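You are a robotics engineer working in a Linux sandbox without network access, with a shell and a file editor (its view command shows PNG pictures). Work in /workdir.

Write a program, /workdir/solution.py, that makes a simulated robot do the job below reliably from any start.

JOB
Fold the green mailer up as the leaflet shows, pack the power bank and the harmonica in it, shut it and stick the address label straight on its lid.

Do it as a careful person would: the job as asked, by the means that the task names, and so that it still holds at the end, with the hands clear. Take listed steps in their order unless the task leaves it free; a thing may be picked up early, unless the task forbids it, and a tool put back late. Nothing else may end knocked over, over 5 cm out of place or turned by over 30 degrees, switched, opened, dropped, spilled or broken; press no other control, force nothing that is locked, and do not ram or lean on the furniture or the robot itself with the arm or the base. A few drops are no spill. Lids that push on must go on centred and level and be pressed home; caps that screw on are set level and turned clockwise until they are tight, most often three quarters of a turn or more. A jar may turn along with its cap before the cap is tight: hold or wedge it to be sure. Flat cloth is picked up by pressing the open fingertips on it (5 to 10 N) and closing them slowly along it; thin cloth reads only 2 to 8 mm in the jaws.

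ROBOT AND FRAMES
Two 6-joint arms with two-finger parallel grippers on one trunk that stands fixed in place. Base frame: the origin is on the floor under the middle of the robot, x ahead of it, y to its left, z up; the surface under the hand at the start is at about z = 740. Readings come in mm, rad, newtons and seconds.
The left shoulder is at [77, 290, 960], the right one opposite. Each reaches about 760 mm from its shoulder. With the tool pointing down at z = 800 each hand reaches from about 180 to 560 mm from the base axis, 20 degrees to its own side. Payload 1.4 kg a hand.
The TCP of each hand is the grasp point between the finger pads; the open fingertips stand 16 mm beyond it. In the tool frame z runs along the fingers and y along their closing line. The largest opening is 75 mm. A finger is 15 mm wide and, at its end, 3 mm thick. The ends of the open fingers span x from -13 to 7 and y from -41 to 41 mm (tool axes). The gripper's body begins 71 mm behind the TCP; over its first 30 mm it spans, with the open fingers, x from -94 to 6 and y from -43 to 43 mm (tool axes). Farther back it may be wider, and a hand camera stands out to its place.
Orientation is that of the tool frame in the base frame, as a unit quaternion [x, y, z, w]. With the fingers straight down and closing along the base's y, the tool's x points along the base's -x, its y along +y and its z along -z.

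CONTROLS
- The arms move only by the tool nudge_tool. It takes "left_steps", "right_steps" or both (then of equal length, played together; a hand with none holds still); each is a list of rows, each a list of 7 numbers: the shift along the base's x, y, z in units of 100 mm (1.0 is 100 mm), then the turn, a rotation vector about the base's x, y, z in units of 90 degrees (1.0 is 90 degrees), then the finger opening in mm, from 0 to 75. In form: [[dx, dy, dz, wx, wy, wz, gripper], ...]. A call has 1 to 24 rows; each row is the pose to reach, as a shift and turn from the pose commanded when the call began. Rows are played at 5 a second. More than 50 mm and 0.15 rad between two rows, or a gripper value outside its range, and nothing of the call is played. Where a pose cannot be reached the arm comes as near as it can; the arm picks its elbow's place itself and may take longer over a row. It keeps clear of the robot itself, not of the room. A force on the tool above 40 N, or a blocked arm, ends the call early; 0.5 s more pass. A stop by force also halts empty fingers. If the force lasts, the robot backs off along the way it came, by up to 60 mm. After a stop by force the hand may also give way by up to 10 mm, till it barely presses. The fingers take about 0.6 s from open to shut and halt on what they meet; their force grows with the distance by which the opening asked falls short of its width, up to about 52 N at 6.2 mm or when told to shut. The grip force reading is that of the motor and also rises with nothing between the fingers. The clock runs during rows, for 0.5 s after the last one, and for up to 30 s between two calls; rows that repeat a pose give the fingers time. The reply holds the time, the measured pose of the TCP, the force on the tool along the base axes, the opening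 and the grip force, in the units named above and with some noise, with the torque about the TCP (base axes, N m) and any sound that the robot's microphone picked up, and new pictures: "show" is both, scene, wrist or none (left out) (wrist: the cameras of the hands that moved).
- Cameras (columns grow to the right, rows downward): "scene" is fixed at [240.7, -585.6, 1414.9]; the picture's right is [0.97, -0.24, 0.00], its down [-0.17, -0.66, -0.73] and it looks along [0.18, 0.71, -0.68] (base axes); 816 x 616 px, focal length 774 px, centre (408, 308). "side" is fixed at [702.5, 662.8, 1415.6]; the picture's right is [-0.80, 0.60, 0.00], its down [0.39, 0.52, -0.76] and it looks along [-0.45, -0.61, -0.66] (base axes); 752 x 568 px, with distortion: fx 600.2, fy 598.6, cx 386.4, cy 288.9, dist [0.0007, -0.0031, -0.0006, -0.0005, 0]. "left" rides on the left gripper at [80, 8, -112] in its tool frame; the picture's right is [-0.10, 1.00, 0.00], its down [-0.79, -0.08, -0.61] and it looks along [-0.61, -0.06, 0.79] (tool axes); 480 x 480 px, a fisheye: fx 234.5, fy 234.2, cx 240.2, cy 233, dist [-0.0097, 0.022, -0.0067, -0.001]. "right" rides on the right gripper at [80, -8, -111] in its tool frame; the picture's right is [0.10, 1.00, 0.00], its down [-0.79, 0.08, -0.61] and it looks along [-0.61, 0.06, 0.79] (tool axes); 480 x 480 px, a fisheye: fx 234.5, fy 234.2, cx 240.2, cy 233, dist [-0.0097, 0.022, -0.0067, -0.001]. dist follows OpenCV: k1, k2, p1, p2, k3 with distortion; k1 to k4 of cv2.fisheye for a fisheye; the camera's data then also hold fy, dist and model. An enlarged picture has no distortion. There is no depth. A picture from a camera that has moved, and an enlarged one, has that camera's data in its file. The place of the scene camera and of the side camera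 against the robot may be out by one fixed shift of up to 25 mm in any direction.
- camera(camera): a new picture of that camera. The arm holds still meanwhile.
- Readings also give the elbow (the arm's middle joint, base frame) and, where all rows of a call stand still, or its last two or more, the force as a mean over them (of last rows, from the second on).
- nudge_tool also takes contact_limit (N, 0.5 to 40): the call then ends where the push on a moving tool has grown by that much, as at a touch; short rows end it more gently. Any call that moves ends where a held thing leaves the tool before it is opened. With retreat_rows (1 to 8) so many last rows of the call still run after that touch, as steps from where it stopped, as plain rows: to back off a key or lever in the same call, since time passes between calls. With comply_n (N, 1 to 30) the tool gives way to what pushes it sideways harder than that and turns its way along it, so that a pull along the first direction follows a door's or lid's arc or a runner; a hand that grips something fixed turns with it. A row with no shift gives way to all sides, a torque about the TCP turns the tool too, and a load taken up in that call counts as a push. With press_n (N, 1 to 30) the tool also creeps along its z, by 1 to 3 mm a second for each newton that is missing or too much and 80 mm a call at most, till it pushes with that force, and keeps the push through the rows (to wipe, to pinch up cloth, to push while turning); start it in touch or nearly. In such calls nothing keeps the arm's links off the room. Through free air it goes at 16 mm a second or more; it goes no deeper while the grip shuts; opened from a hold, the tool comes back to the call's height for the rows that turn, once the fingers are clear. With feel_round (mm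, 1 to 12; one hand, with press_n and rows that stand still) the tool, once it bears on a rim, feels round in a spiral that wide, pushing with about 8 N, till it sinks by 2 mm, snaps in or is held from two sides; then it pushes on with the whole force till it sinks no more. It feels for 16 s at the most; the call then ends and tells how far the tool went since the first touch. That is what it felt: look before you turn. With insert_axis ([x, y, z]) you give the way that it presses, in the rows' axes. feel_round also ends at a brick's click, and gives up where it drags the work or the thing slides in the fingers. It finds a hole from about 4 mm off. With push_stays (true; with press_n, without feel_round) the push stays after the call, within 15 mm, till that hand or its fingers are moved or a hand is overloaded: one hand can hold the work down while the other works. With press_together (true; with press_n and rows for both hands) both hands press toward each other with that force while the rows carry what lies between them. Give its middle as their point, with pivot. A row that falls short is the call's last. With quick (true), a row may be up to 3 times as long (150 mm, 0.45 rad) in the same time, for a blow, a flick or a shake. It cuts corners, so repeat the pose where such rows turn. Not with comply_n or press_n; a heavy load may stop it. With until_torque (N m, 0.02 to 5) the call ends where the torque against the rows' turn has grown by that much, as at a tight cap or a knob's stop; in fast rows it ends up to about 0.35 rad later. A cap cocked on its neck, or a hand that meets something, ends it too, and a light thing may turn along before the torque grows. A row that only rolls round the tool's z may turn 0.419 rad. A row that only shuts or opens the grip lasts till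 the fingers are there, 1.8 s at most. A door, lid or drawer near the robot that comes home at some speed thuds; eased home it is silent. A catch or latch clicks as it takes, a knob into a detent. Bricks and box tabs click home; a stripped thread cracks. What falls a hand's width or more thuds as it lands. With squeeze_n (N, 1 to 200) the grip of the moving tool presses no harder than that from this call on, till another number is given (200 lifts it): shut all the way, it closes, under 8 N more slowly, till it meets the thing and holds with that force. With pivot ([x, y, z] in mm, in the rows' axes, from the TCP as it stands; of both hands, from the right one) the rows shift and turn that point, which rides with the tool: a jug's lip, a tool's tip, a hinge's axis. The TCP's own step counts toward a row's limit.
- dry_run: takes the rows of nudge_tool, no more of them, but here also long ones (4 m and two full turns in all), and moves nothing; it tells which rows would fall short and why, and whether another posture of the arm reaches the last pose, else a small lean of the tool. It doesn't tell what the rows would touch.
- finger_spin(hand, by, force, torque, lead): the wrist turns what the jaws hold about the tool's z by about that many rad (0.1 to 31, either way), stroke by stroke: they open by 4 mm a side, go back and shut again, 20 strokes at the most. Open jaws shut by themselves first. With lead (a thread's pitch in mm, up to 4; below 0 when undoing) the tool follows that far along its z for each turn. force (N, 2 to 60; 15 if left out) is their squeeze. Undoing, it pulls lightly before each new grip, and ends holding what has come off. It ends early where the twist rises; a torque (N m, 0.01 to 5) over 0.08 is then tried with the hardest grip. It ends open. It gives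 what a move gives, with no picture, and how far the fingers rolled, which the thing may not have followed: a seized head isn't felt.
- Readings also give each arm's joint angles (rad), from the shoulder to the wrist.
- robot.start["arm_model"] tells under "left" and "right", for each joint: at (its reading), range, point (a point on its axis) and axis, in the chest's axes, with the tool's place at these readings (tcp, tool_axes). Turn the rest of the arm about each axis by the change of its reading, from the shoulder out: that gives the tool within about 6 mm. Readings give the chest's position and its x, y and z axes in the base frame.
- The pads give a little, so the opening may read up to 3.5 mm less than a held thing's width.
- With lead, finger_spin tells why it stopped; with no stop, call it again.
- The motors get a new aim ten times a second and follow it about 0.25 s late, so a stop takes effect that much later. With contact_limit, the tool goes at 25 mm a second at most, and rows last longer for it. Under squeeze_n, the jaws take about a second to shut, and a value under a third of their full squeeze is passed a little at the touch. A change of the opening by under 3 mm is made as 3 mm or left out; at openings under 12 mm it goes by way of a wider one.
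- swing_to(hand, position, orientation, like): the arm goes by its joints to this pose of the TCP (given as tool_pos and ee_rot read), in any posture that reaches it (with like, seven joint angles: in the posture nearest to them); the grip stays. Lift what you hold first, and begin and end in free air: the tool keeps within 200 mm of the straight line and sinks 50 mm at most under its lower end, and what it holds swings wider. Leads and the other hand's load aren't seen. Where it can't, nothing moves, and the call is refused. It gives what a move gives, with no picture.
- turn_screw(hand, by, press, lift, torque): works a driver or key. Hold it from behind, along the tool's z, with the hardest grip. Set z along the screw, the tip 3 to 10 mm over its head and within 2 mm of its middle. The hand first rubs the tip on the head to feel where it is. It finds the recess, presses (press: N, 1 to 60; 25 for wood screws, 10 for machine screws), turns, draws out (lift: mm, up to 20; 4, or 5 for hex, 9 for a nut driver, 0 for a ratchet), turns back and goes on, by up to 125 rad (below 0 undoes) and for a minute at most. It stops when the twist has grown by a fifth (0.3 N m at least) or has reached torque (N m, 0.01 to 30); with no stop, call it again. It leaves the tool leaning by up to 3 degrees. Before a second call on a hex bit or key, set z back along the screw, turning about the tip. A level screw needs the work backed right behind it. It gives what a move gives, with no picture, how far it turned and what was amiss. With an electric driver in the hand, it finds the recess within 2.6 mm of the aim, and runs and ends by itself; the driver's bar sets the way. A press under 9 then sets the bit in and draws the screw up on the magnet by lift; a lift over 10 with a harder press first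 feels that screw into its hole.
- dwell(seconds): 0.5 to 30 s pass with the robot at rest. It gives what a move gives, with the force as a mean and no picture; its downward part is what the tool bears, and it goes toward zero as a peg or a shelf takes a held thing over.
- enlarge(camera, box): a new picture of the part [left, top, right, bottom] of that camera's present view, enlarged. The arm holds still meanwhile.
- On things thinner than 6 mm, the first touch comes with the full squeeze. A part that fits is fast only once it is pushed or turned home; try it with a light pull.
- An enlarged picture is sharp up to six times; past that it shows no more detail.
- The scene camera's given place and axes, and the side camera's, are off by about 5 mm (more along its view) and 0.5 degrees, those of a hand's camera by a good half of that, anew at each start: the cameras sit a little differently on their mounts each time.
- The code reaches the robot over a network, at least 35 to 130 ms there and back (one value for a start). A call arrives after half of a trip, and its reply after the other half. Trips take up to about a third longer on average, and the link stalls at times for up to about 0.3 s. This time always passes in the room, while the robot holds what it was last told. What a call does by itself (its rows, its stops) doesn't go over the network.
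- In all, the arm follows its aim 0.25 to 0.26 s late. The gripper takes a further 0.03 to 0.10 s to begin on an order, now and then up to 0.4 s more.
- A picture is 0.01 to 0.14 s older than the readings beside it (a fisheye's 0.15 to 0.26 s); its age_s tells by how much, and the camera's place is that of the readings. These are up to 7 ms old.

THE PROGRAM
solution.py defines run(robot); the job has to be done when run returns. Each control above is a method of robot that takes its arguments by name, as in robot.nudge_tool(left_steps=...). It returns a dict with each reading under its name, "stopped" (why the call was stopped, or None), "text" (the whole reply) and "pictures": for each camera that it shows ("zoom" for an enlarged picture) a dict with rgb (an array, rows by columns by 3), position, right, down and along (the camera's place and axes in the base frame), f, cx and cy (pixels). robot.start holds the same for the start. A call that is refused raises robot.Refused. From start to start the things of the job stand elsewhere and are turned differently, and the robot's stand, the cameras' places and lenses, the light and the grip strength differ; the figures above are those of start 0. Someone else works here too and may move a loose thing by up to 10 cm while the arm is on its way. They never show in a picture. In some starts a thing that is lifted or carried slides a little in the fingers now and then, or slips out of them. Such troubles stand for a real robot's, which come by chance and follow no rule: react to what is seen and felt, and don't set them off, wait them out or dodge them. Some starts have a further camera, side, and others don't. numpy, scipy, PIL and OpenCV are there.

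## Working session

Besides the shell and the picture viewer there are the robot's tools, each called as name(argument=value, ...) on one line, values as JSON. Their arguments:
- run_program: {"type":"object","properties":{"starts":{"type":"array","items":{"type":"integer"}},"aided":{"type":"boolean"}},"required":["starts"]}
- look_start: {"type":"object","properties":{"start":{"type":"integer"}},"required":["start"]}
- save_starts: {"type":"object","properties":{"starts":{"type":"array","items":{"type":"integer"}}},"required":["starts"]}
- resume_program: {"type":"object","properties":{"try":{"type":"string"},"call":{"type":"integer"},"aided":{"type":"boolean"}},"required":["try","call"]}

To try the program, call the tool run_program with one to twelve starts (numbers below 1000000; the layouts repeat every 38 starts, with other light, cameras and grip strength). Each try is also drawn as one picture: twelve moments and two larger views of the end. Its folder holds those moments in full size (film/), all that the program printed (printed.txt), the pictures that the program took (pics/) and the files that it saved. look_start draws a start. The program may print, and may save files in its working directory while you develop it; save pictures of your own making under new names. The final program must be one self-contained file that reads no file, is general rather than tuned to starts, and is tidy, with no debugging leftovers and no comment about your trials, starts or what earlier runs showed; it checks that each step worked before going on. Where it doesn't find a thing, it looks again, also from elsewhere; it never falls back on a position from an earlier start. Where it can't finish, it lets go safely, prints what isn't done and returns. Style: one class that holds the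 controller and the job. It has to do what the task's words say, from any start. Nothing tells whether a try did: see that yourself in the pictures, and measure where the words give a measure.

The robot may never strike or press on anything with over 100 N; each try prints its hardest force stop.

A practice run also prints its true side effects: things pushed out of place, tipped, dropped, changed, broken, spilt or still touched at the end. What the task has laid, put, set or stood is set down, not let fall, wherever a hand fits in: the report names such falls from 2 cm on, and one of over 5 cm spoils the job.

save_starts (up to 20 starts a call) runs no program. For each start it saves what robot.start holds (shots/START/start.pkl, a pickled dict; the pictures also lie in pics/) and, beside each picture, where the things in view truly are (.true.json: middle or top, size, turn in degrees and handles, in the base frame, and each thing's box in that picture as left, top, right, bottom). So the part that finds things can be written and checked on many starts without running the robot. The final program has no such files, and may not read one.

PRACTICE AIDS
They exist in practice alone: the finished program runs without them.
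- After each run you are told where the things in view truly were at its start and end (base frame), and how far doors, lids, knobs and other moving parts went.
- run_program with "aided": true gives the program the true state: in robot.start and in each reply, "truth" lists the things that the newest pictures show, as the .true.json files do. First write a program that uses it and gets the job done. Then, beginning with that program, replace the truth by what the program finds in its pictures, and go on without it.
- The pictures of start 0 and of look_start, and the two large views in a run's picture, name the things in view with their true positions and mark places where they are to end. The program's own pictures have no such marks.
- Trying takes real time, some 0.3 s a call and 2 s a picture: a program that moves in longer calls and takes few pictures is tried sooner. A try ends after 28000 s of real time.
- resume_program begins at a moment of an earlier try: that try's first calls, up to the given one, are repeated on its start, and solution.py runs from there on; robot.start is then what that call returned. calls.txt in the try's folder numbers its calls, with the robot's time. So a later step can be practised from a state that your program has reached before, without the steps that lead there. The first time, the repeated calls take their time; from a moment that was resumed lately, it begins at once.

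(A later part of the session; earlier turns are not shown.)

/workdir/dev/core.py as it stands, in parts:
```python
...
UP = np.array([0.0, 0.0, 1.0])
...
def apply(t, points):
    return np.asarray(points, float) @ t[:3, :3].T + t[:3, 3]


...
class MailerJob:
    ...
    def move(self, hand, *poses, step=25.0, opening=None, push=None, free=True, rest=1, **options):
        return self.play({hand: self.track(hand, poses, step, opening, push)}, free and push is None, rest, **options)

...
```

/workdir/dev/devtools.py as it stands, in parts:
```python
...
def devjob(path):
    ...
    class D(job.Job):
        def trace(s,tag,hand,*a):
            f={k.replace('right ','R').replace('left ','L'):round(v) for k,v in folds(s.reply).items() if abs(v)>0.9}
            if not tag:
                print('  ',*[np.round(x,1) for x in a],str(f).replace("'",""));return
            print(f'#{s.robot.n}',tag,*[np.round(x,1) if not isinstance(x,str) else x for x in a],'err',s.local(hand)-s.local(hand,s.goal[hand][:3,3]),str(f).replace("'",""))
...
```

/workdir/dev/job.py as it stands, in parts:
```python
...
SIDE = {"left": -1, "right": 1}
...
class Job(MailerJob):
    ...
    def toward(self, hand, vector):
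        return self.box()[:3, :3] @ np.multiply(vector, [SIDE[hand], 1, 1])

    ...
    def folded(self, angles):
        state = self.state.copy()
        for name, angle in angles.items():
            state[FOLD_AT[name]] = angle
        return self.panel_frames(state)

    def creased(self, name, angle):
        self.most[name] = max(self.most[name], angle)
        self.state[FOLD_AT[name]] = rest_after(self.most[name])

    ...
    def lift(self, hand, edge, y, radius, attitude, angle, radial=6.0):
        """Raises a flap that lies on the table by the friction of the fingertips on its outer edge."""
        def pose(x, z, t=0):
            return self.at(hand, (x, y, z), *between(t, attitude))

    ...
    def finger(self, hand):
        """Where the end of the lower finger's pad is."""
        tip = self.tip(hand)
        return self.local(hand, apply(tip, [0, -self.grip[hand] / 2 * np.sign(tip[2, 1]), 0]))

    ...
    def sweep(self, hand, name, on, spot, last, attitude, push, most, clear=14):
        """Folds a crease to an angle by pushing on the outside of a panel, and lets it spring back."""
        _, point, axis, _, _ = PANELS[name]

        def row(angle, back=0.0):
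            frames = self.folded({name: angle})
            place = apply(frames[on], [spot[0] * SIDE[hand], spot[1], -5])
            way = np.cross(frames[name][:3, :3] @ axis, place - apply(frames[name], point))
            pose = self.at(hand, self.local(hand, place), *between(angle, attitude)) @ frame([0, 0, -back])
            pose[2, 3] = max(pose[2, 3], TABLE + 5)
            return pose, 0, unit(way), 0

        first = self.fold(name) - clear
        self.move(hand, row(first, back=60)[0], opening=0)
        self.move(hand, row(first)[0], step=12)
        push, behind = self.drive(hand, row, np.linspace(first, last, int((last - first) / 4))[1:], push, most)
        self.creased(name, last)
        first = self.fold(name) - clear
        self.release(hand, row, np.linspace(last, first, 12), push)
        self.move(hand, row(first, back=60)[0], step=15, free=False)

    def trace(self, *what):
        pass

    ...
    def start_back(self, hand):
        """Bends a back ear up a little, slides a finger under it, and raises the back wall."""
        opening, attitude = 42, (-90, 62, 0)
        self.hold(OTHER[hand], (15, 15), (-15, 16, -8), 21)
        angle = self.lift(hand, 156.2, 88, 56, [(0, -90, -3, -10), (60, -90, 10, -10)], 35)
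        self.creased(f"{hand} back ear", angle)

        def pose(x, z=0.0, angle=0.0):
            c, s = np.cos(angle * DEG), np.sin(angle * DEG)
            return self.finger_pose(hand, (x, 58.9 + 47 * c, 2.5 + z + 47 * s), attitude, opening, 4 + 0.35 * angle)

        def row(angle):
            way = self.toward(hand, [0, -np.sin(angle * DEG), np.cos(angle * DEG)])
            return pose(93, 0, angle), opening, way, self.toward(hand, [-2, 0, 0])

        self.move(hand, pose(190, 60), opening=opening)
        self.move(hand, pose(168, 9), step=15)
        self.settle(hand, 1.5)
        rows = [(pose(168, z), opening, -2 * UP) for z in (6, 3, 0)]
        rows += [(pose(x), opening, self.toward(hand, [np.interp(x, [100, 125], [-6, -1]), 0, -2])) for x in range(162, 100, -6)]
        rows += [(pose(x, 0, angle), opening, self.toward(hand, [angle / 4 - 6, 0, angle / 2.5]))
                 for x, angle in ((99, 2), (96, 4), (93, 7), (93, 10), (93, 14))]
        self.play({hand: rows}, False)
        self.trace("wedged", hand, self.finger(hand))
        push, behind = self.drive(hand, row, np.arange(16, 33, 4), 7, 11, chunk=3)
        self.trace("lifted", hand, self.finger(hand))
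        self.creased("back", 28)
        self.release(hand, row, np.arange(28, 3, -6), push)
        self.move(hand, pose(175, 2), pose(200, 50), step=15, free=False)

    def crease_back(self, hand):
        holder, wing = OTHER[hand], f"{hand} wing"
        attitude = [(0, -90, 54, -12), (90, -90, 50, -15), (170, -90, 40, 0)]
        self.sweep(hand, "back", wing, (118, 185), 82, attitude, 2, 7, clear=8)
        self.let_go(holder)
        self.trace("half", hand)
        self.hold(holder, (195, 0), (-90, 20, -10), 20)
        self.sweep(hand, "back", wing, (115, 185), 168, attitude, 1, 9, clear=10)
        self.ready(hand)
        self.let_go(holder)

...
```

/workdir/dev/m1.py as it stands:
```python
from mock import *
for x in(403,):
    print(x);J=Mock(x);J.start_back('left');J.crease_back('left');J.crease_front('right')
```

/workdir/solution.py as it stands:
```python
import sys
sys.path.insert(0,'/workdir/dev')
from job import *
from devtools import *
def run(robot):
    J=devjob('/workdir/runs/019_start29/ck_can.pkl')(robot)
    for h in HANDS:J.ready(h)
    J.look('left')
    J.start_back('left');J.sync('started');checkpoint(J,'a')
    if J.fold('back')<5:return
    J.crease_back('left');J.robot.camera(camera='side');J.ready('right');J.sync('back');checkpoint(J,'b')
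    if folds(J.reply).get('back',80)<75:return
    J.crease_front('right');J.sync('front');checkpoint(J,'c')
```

```bash
cd /workdir; python3 - <<'E'
s=open('dev/job.py').read()
s=s.replace("attitude, opening, 4 + 0.35 * angle)","attitude, opening, min(angle + 3, 32))")
s=s.replace("np.arange(16, 33, 4), 7, 11, chunk=3)","np.arange(16, 37, 4), 7, 11, chunk=3)").replace('self.creased("back", 28)','self.creased("back", 32)')
s=s.replace("""        def row(angle, back=0.0):
            frames = self.folded({name: angle})
            place = apply(frames[on], [spot[0] * SIDE[hand], spot[1], -5])""","""        def row(angle, out=0.0, back=0.0):
            frames = self.folded({name: angle})
            place = apply(frames[on], [(spot[0] + out) * SIDE[hand], spot[1], -5])""")
s=s.replace("""        self.move(hand, row(first, back=60)[0], opening=0)
        self.move(hand, row(first)[0], step=12)""","""        self.move(hand, row(first, 38, 50)[0], opening=0)
        self.move(hand, row(first, 38)[0], row(first)[0], step=10, free=False, rest=0)""")
s=s.replace("self.move(hand, row(first, back=60)[0], step=15, free=False)","self.move(hand, row(first, 38)[0], row(first, 38, 50)[0], step=15, free=False)")
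s=s.replace("82, attitude, 2, 7, clear=8)","82, attitude, 2, 7, clear=12)")
open('dev/job.py','w').write(s)
s=open('dev/devtools.py').read()
s=s.replace("""                print('  ',*[np.round(x,1) for x in a],str(f).replace("'",""));return""","""                last=s.__dict__.get('lastf',{});s.lastf=f;f={k:v for k,v in f.items() if last.get(k)!=v}
                print('  ',*[np.round(x,1) for x in a],str(f).replace("'",""),end=';');return""")
open('dev/devtools.py','w').write(s)
E
cd dev; python3 m1.py | head -8; cd ..; sed -i "s/if folds(J.reply).get('back',80)<75:return/if J.fold('back')<75:return/; s/J.robot.camera(camera='side');J.ready('right')/J.ready('right');J.look('left');J.ready('left')/" solution.py
```

```text
403
  start_back:189 l:left back ear -5 ([0,27,-36],[98,105,21])
  start_back:194/release:138 l:left back ear -8 ([-2,29,-45],[83,104,24])
  start_back:194/release:138 l:left wing -2 ([-27,25,-28],[83,104,24])
  crease_back:200/sweep:155 l:left wing -4 ([2,-4,-28],[118,185,5])
  crease_back:200/sweep:156 r:lid 4 ([-85,-36,-81],[118,81,126])
  crease_front:223 l:lid -6 ([-2,-8,-45],[70,95,160])
  crease_front:223 l:tuck -12 ([-19,12,-62],[70,95,160])
```

resume_program(try="runs/029_start29", call=44, aided=true)

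```text
start 29: the program ran to its end; ended at 141 s after 32 calls; force stops 0; side effects: parcel is still touched; picture: runs/030_start29/film.png
truly, at the start (base frame, mm): green mailer middle [404.0, -6.0, 741.0], turned -78.0 degrees; power bank middle [446.0, 327.0, 749.0], turned -57.0 degrees; green mailer inside top [408.0, -6.0, 743.0], turned -78.0 degrees; harmonica middle [325.0, 286.0, 749.0], turned -133.0 degrees; address label middle [359.0, -351.0, 815.0], turned -85.0 degrees; green mailer right front ear middle [345.0, -148.0, 741.0], turned to -0.0 degrees (shut 90.0, open 0.0); green mailer left inner wall middle [364.0, 186.0, 741.0], turned to 0.0 degrees (shut 90.0, open 0.0); green mailer left wall top middle [370.0, 155.0, 741.0], turned to 0.0 degrees (shut 90.0, open 0.0); green mailer front wall middle [318.0, -24.0, 741.0], turned to 0.0 degrees (shut 90.0, open 0.0); green mailer left outer wall middle [377.0, 123.0, 741.0], turned to -0.0 degrees (shut 90.0, open 0.0); green mailer right outer wall middle [431.0, -136.0, 741.0], turned to -0.0 degrees (shut 90.0, open 0.0); green mailer right wall top middle [438.0, -168.0, 741.0], turned to 0.0 degrees (shut 90.0, open 0.0); green mailer left back ear middle [463.0, 135.0, 741.0], turned to 0.0 degrees (shut 90.0, open 0.0); green mailer right inner wall middle [445.0, -199.0, 741.0], turned to 0.0 degrees (shut 90.0, open 0.0); green mailer left front ear middle [293.0, 99.0, 741.0], turned to -0.0 degrees (shut 90.0, open 0.0); green mailer right back ear middle [515.0, -112.0, 741.0], turned to 0.0 degrees (shut 90.0, open 0.0)
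truly, at the end (base frame, mm): green mailer middle [403.0, -4.0, 741.0], turned -87.0 degrees; power bank middle [446.0, 327.0, 749.0], turned -57.0 degrees; green mailer inside top [407.0, -4.0, 743.0], turned -87.0 degrees; harmonica middle [325.0, 286.0, 749.0], turned -133.0 degrees; address label middle [359.0, -351.0, 815.0], turned -85.0 degrees; green mailer back wall middle [491.0, 1.0, 741.0], turned to 0.0 degrees (shut 90.0, open 0.0); green mailer front wall middle [315.0, -9.0, 742.0], turned to 0.0 degrees (shut 90.0, open 0.0); green mailer left back ear middle [482.0, 126.0, 745.0], turned to 8.1 degrees (shut 90.0, open 0.0); green mailer right outer wall middle [410.0, -136.0, 742.0], turned to 0.0 degrees (shut 90.0, open 0.0); green mailer left inner wall middle [392.0, 192.0, 742.0], turned to -0.0 degrees (shut 90.0, open 0.0); green mailer right back ear middle [496.0, -125.0, 742.0], turned to 0.0 degrees (shut 90.0, open 0.0); green mailer left wall top middle [394.0, 161.0, 742.0], turned to 0.1 degrees (shut 90.0, open 0.0); green mailer left lid wing middle [572.0, 119.0, 742.0], turned to 0.2 degrees (shut 90.0, open 0.0); green mailer right front ear middle [323.0, -135.0, 742.0], turned to 0.0 degrees (shut 90.0, open 0.0); green mailer right wall top middle [412.0, -169.0, 742.0], turned to 0.1 degrees (shut 90.0, open 0.0); green mailer left outer wall middle [395.0, 128.0, 742.0], turned to 0.0 degrees (shut 90.0, open 0.0)
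truly, parts that move: green mailer right front ear turns from 90 (shut) to 0 (open) degrees: -0 at the start, -0 to -0 on the way, 0 at the end; green mailer left inner wall turns from 90 (shut) to 0 (open) degrees: 0 at the start, 0 to 0 on the way, -0 at the end; green mailer left wall top turns from 90 (shut) to 0 (open) degrees: 0 at the start, 0 to 0.1 on the way, 0.1 at the end; green mailer front wall turns from 90 (shut) to 0 (open) degrees: 0 at the start, 0 to 0 on the way, 0 at the end; green mailer left outer wall turns from 90 (shut) to 0 (open) degrees: -0 at the start, -0 to -0 on the way, 0 at the end; green mailer right outer wall turns from 90 (shut) to 0 (open) degrees: -0 at the start, -0 to -0 on the way, 0 at the end; green mailer right wall top turns from 90 (shut) to 0 (open) degrees: 0 at the start, 0 to 0.1 on the way, 0.1 at the end; green mailer left back ear turns from 90 (shut) to 0 (open) degrees: 0 at the start, 0 to 30.8 on the way, 8.1 at the end
#59 loaded [155.5  79.7   2.1] err [-3.2 -8.3  2.1] {}
   [54.0 -1.6  4.1] 4.3 1.5 {Lback ear: 4};   [53.1 -1.5  8.4] 8.9 1.9 {Lback ear: 8};   [51.7 -0.9 14.7] 15.9 2.2 {Lback ear: 15};   [50.0 -1.1 19.2] 21.0 2.2 {Lback ear: 20};   [48.9 -0.8 22.6] 24.8 2.5 {Lback ear: 24};   [45.7  0.2 29.1] 32.5 2.9 {Lback ear: 31};#72 wedged [ 73.7 108.7  44.1] err [-17.7   2.8  30.6] {Lback ear: 12}
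   24 -34.2 7 {Lback ear: 12};   36 -7.7 0.8 {};#74 lifted [84.4 91.3 35.1] err [-8.0 -6.0  5.2] {Lback ear: 12}
started #76 [403.0, -4.0, 741.0] -87.0 0 {'Lback ear': 8.1}
checkpoint a call 76
```

```bash
cd /workdir; python3 - <<'E'
s=open('dev/job.py').read()
s=s.replace("(60, -90, 10, -10)], 35)","(60, -90, 10, -10)], 41)").replace("self.lift(hand, 156.2, 88,","self.lift(hand, 156.2, 89,")
s=s.replace("""        rows = [(pose(168, z), opening, -2 * UP) for z in (6, 3, 0)]
        rows += [(pose(x), opening, self.toward(hand, [np.interp(x, [100, 125], [-6, -1]), 0, -2])) for x in range(162, 100, -6)]
""","""        self.move(hand, pose(168, -1), step=3, push=-4 * UP)
        self.trace("down", hand, self.finger(hand))
        rows = [(pose(x, -1), opening, self.toward(hand, [np.interp(x, [100, 125], [-6, -1]), 0, np.interp(x, [105, 135], [-2, -4])]))
                for x in range(162, 100, -6)]
""")
open('dev/job.py','w').write(s)
E
```

```text
(no output)
```

resume_program(try="runs/029_start29", call=44, aided=true)

```text
start 29: the program ran to its end; ended at 255 s after 92 calls; force stops 0; side effects: none; picture: runs/031_start29/film.png
truly, at the start (base frame, mm): green mailer middle [404.0, -6.0, 741.0], turned -78.0 degrees; power bank middle [446.0, 327.0, 749.0], turned -57.0 degrees; green mailer inside top [408.0, -6.0, 743.0], turned -78.0 degrees; harmonica middle [325.0, 286.0, 749.0], turned -133.0 degrees; address label middle [359.0, -351.0, 815.0], turned -85.0 degrees; green mailer right front ear middle [345.0, -148.0, 741.0], turned to -0.0 degrees (shut 90.0, open 0.0); green mailer left inner wall middle [364.0, 186.0, 741.0], turned to 0.0 degrees (shut 90.0, open 0.0); green mailer left wall top middle [370.0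, 155.0, 741.0], turned to 0.0 degrees (shut 90.0, open 0.0); green mailer front wall middle [318.0, -24.0, 741.0], turned to 0.0 degrees (shut 90.0, open 0.0); green mailer left outer wall middle [377.0, 123.0, 741.0], turned to -0.0 degrees (shut 90.0, open 0.0); green mailer right outer wall middle [431.0, -136.0, 741.0], turned to -0.0 degrees (shut 90.0, open 0.0); green mailer right wall top middle [438.0, -168.0, 741.0], turned to 0.0 degrees (shut 90.0, open 0.0); green mailer left back ear middle [463.0, 135.0, 741.0], turned to 0.0 degrees (shut 90.0, open 0.0); green mailer right inner wall middle [445.0, -199.0, 741.0], turned to 0.0 degrees (shut 90.0, open 0.0); green mailer left front ear middle [293.0, 99.0, 741.0], turned to -0.0 degrees (shut 90.0, open 0.0); green mailer right back ear middle [515.0, -112.0, 741.0], turned to 0.0 degrees (shut 90.0, open 0.0)
truly, at the end (base frame, mm): green mailer middle [403.0, -3.0, 741.0], turned -87.0 degrees; power bank middle [446.0, 327.0, 749.0], turned -57.0 degrees; green mailer inside top [407.0, -3.0, 743.0], turned -87.0 degrees; harmonica middle [325.0, 286.0, 749.0], turned -133.0 degrees; address label middle [359.0, -351.0, 815.0], turned -85.0 degrees; label feeder middle [400.0, -347.0, 777.0], turned -85.0 degrees; green mailer right inner wall middle [414.0, -200.0, 742.0], turned to 0.1 degrees (shut 90.0, open 0.0); green mailer left inner wall middle [392.0, 193.0, 742.0], turned to -0.0 degrees (shut 90.0, open 0.0); green mailer right wall top middle [412.0, -168.0, 742.0], turned to -0.1 degrees (shut 90.0, open 0.0); green mailer left wall top middle [394.0, 161.0, 742.0], turned to 0.1 degrees (shut 90.0, open 0.0); green mailer right outer wall middle [410.0, -136.0, 742.0], turned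 to 0.0 degrees (shut 90.0, open 0.0); green mailer left outer wall middle [396.0, 129.0, 742.0], turned to 0.2 degrees (shut 90.0, open 0.0); green mailer right front ear middle [324.0, -134.0, 742.0], turned to 0.0 degrees (shut 90.0, open 0.0); green mailer left front ear middle [310.0, 118.0, 742.0], turned to 0.0 degrees (shut 90.0, open 0.0); green mailer left back ear middle [480.0, 126.0, 757.0], turned to 19.4 degrees (shut 90.0, open 0.0); green mailer right back ear middle [496.0, -124.0, 748.0], turned to 0.0 degrees (shut 90.0, open 0.0)
truly, parts that move: green mailer right front ear turns from 90 (shut) to 0 (open) degrees: -0 at the start, -0 to -0 on the way, 0 at the end; green mailer left inner wall turns from 90 (shut) to 0 (open) degrees: 0 at the start, 0 to 0 on the way, -0 at the end; green mailer left wall top turns from 90 (shut) to 0 (open) degrees: 0 at the start, 0 to 0.1 on the way, 0.1 at the end; green mailer front wall turns from 90 (shut) to 0 (open) degrees: 0 at the start, 0 to 0 on the way, 0 at the end; green mailer left outer wall turns from 90 (shut) to 0 (open) degrees: -0 at the start, -0 to 0.2 on the way, 0.2 at the end; green mailer right outer wall turns from 90 (shut) to 0 (open) degrees: -0 at the start, -0.1 to 0.3 on the way, 0 at the end; green mailer right wall top turns from 90 (shut) to 0 (open) degrees: 0 at the start, -0.4 to 0.1 on the way, -0.1 at the end; green mailer left back ear turns from 90 (shut) to 0 (open) degrees: 0 at the start, 0 to 42.1 on the way, 19.4 at the end
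#58 loaded [155.4  84.4   2.3] err [-3.3 -4.6  2.3] {}
   [54.2 -1.6  4.2] 4.4 1.5 {Lback ear: 4};   [53.2 -1.3  8.6] 9.2 1.9 {Lback ear: 9};   [51.9 -1.0 14.0] 15.1 2.2 {Lback ear: 14};   [50.4 -0.9 18.9] 20.6 2.3 {Lback ear: 20};   [48.9 -1.0 23.1] 25.2 2.5 {Lback ear: 24};   [46.9 -0.8 27.1] 30.0 2.9 {Lback ear: 29};   [40.3 -0.6 36.7] 42.3 3.2 {Lback ear: 42};#69 down [169.3 106.1   3.4] err [1.1 0.3 1.8] {Lback ear: 18}
#70 wedged [ 97.0 104.6  11.1] err [ 4.0  0.3 -2.7] {Lback ear: 29, back: 12}
   24 0.5 7 {Lback ear: 29, back: 25};   36 3.9 7.1 {Lback ear: 30, back: 32};   36 3.7 7.8 {back: 33};   36 1.7 8.5 {Lback ear: 31, back: 35};#74 lifted [96.6 96.5 27.7] err [ 3.6 -0.3 -2.4] {Lback ear: 31, back: 35}
started #76 [403.0, -3.0, 741.0] -87.0 0 {'back': 10.3, 'Lback ear': 19.5, 'Lwing': -1.4}
checkpoint a call 76
   20.3 8.7 2 {Lwing: 10, back: 18, Lback ear: 20};   42.4 -0.0 3.6 {Lwing: 45, back: 29, lid: 4};   64.4 -1.9 3.6 {Lwing: 44, back: 51, lid: 6};   82.0 -14.5 3.2 {back: 13, Lwing: 25};#86 half err [-0.6 -2.5 -6.0] {Lwing: 25, Lback ear: 20}
   52.1 -3.9 1 {Lback ear: 19, lid: -1, back: 14};   68.7 -1.0 0.3 {};   85.2 -0.5 0.1 {};   101.8 0.0 0.0 {};   118.3 0.5 0.0 {};   134.9 0.0 0.1 {};   151.4 -1.8 0.1 {};   168.0 -3.0 0.0 {};back #110 [403.0, -3.0, 742.0] -87.0 0 {'Lback ear': 19.4}
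checkpoint b call 110
#112 tipped err [-0.8  0.0  2.1] {Lback ear: 19, Lwing: 25, back: 14, lid: -1}
#114 under [ 69.3 -98.0   8.4] err [-2.7  1.8  3.5] {Lback ear: 19, Lwing: 25, back: 14, lid: -1}
#121 held [ 68.6 -96.8   8.4] err [-3.4  3.0  3.6] {Lback ear: 19, back: 14}
   21 -14.0 4 {Lback ear: 19, back: 14};   37 -6.3 1.5 {};   53 -0.7 0.3 {};   69 0.2 0.2 {};   85 -0.0 0.2 {};   101 1.1 0.2 {};   117 -0.7 0.4 {};   133 -0.8 0.3 {};   149 -1.4 0.2 {};   165 -0.8 0.0 {};#131 swept [ 70.7 -14.3  14.1] err [-1.3  0.6 -0.7] {Lback ear: 19, back: 14}
front #136 [403.0, -3.0, 741.0] -87.0 0 {'Lback ear': 19.4}
checkpoint c call 136
```

```bash
cd /workdir; ls dev runs | head -80; wc -l dev/*.py
```

```text
dev:
__pycache__
cam.py
core.py
devtools.py
fits005.pkl
fits007.pkl
flat.py
job.py
kin.py
lay.py
leaf.py
m1.py
mock.py
mont.py
summ.py
t1.py
t10.py
t11.py
t2.py
t3.py
t4.py
t5.py
t6.py
t7.py
t8.py
t9.py

runs:
003_start0
004_start0
005_start0
006_start0
007_start22
007_start28
008_start28
009_start28
010_start28
011_start29
012_start29
013_start29
014_start29
015_start29
016_start29
017_start29
018_start29
019_start29
020_start29
021_start29
022_start29
023_start29
024_start29
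025_start29
026_start29
027_start29
028_start29
029_start29
030_start29
031_start29
   27 dev/cam.py
  536 dev/core.py
   78 dev/devtools.py
   51 dev/flat.py
  239 dev/job.py
   38 dev/kin.py
   18 dev/lay.py
    3 dev/leaf.py
    3 dev/m1.py
   53 dev/mock.py
   17 dev/mont.py
   11 dev/summ.py
    7 dev/t1.py
   20 dev/t10.py
   18 dev/t11.py
   18 dev/t2.py
   16 dev/t3.py
   28 dev/t4.py
   33 dev/t5.py
   22 dev/t6.py
   35 dev/t7.py
   18 dev/t8.py
   16 dev/t9.py
 1305 total
```

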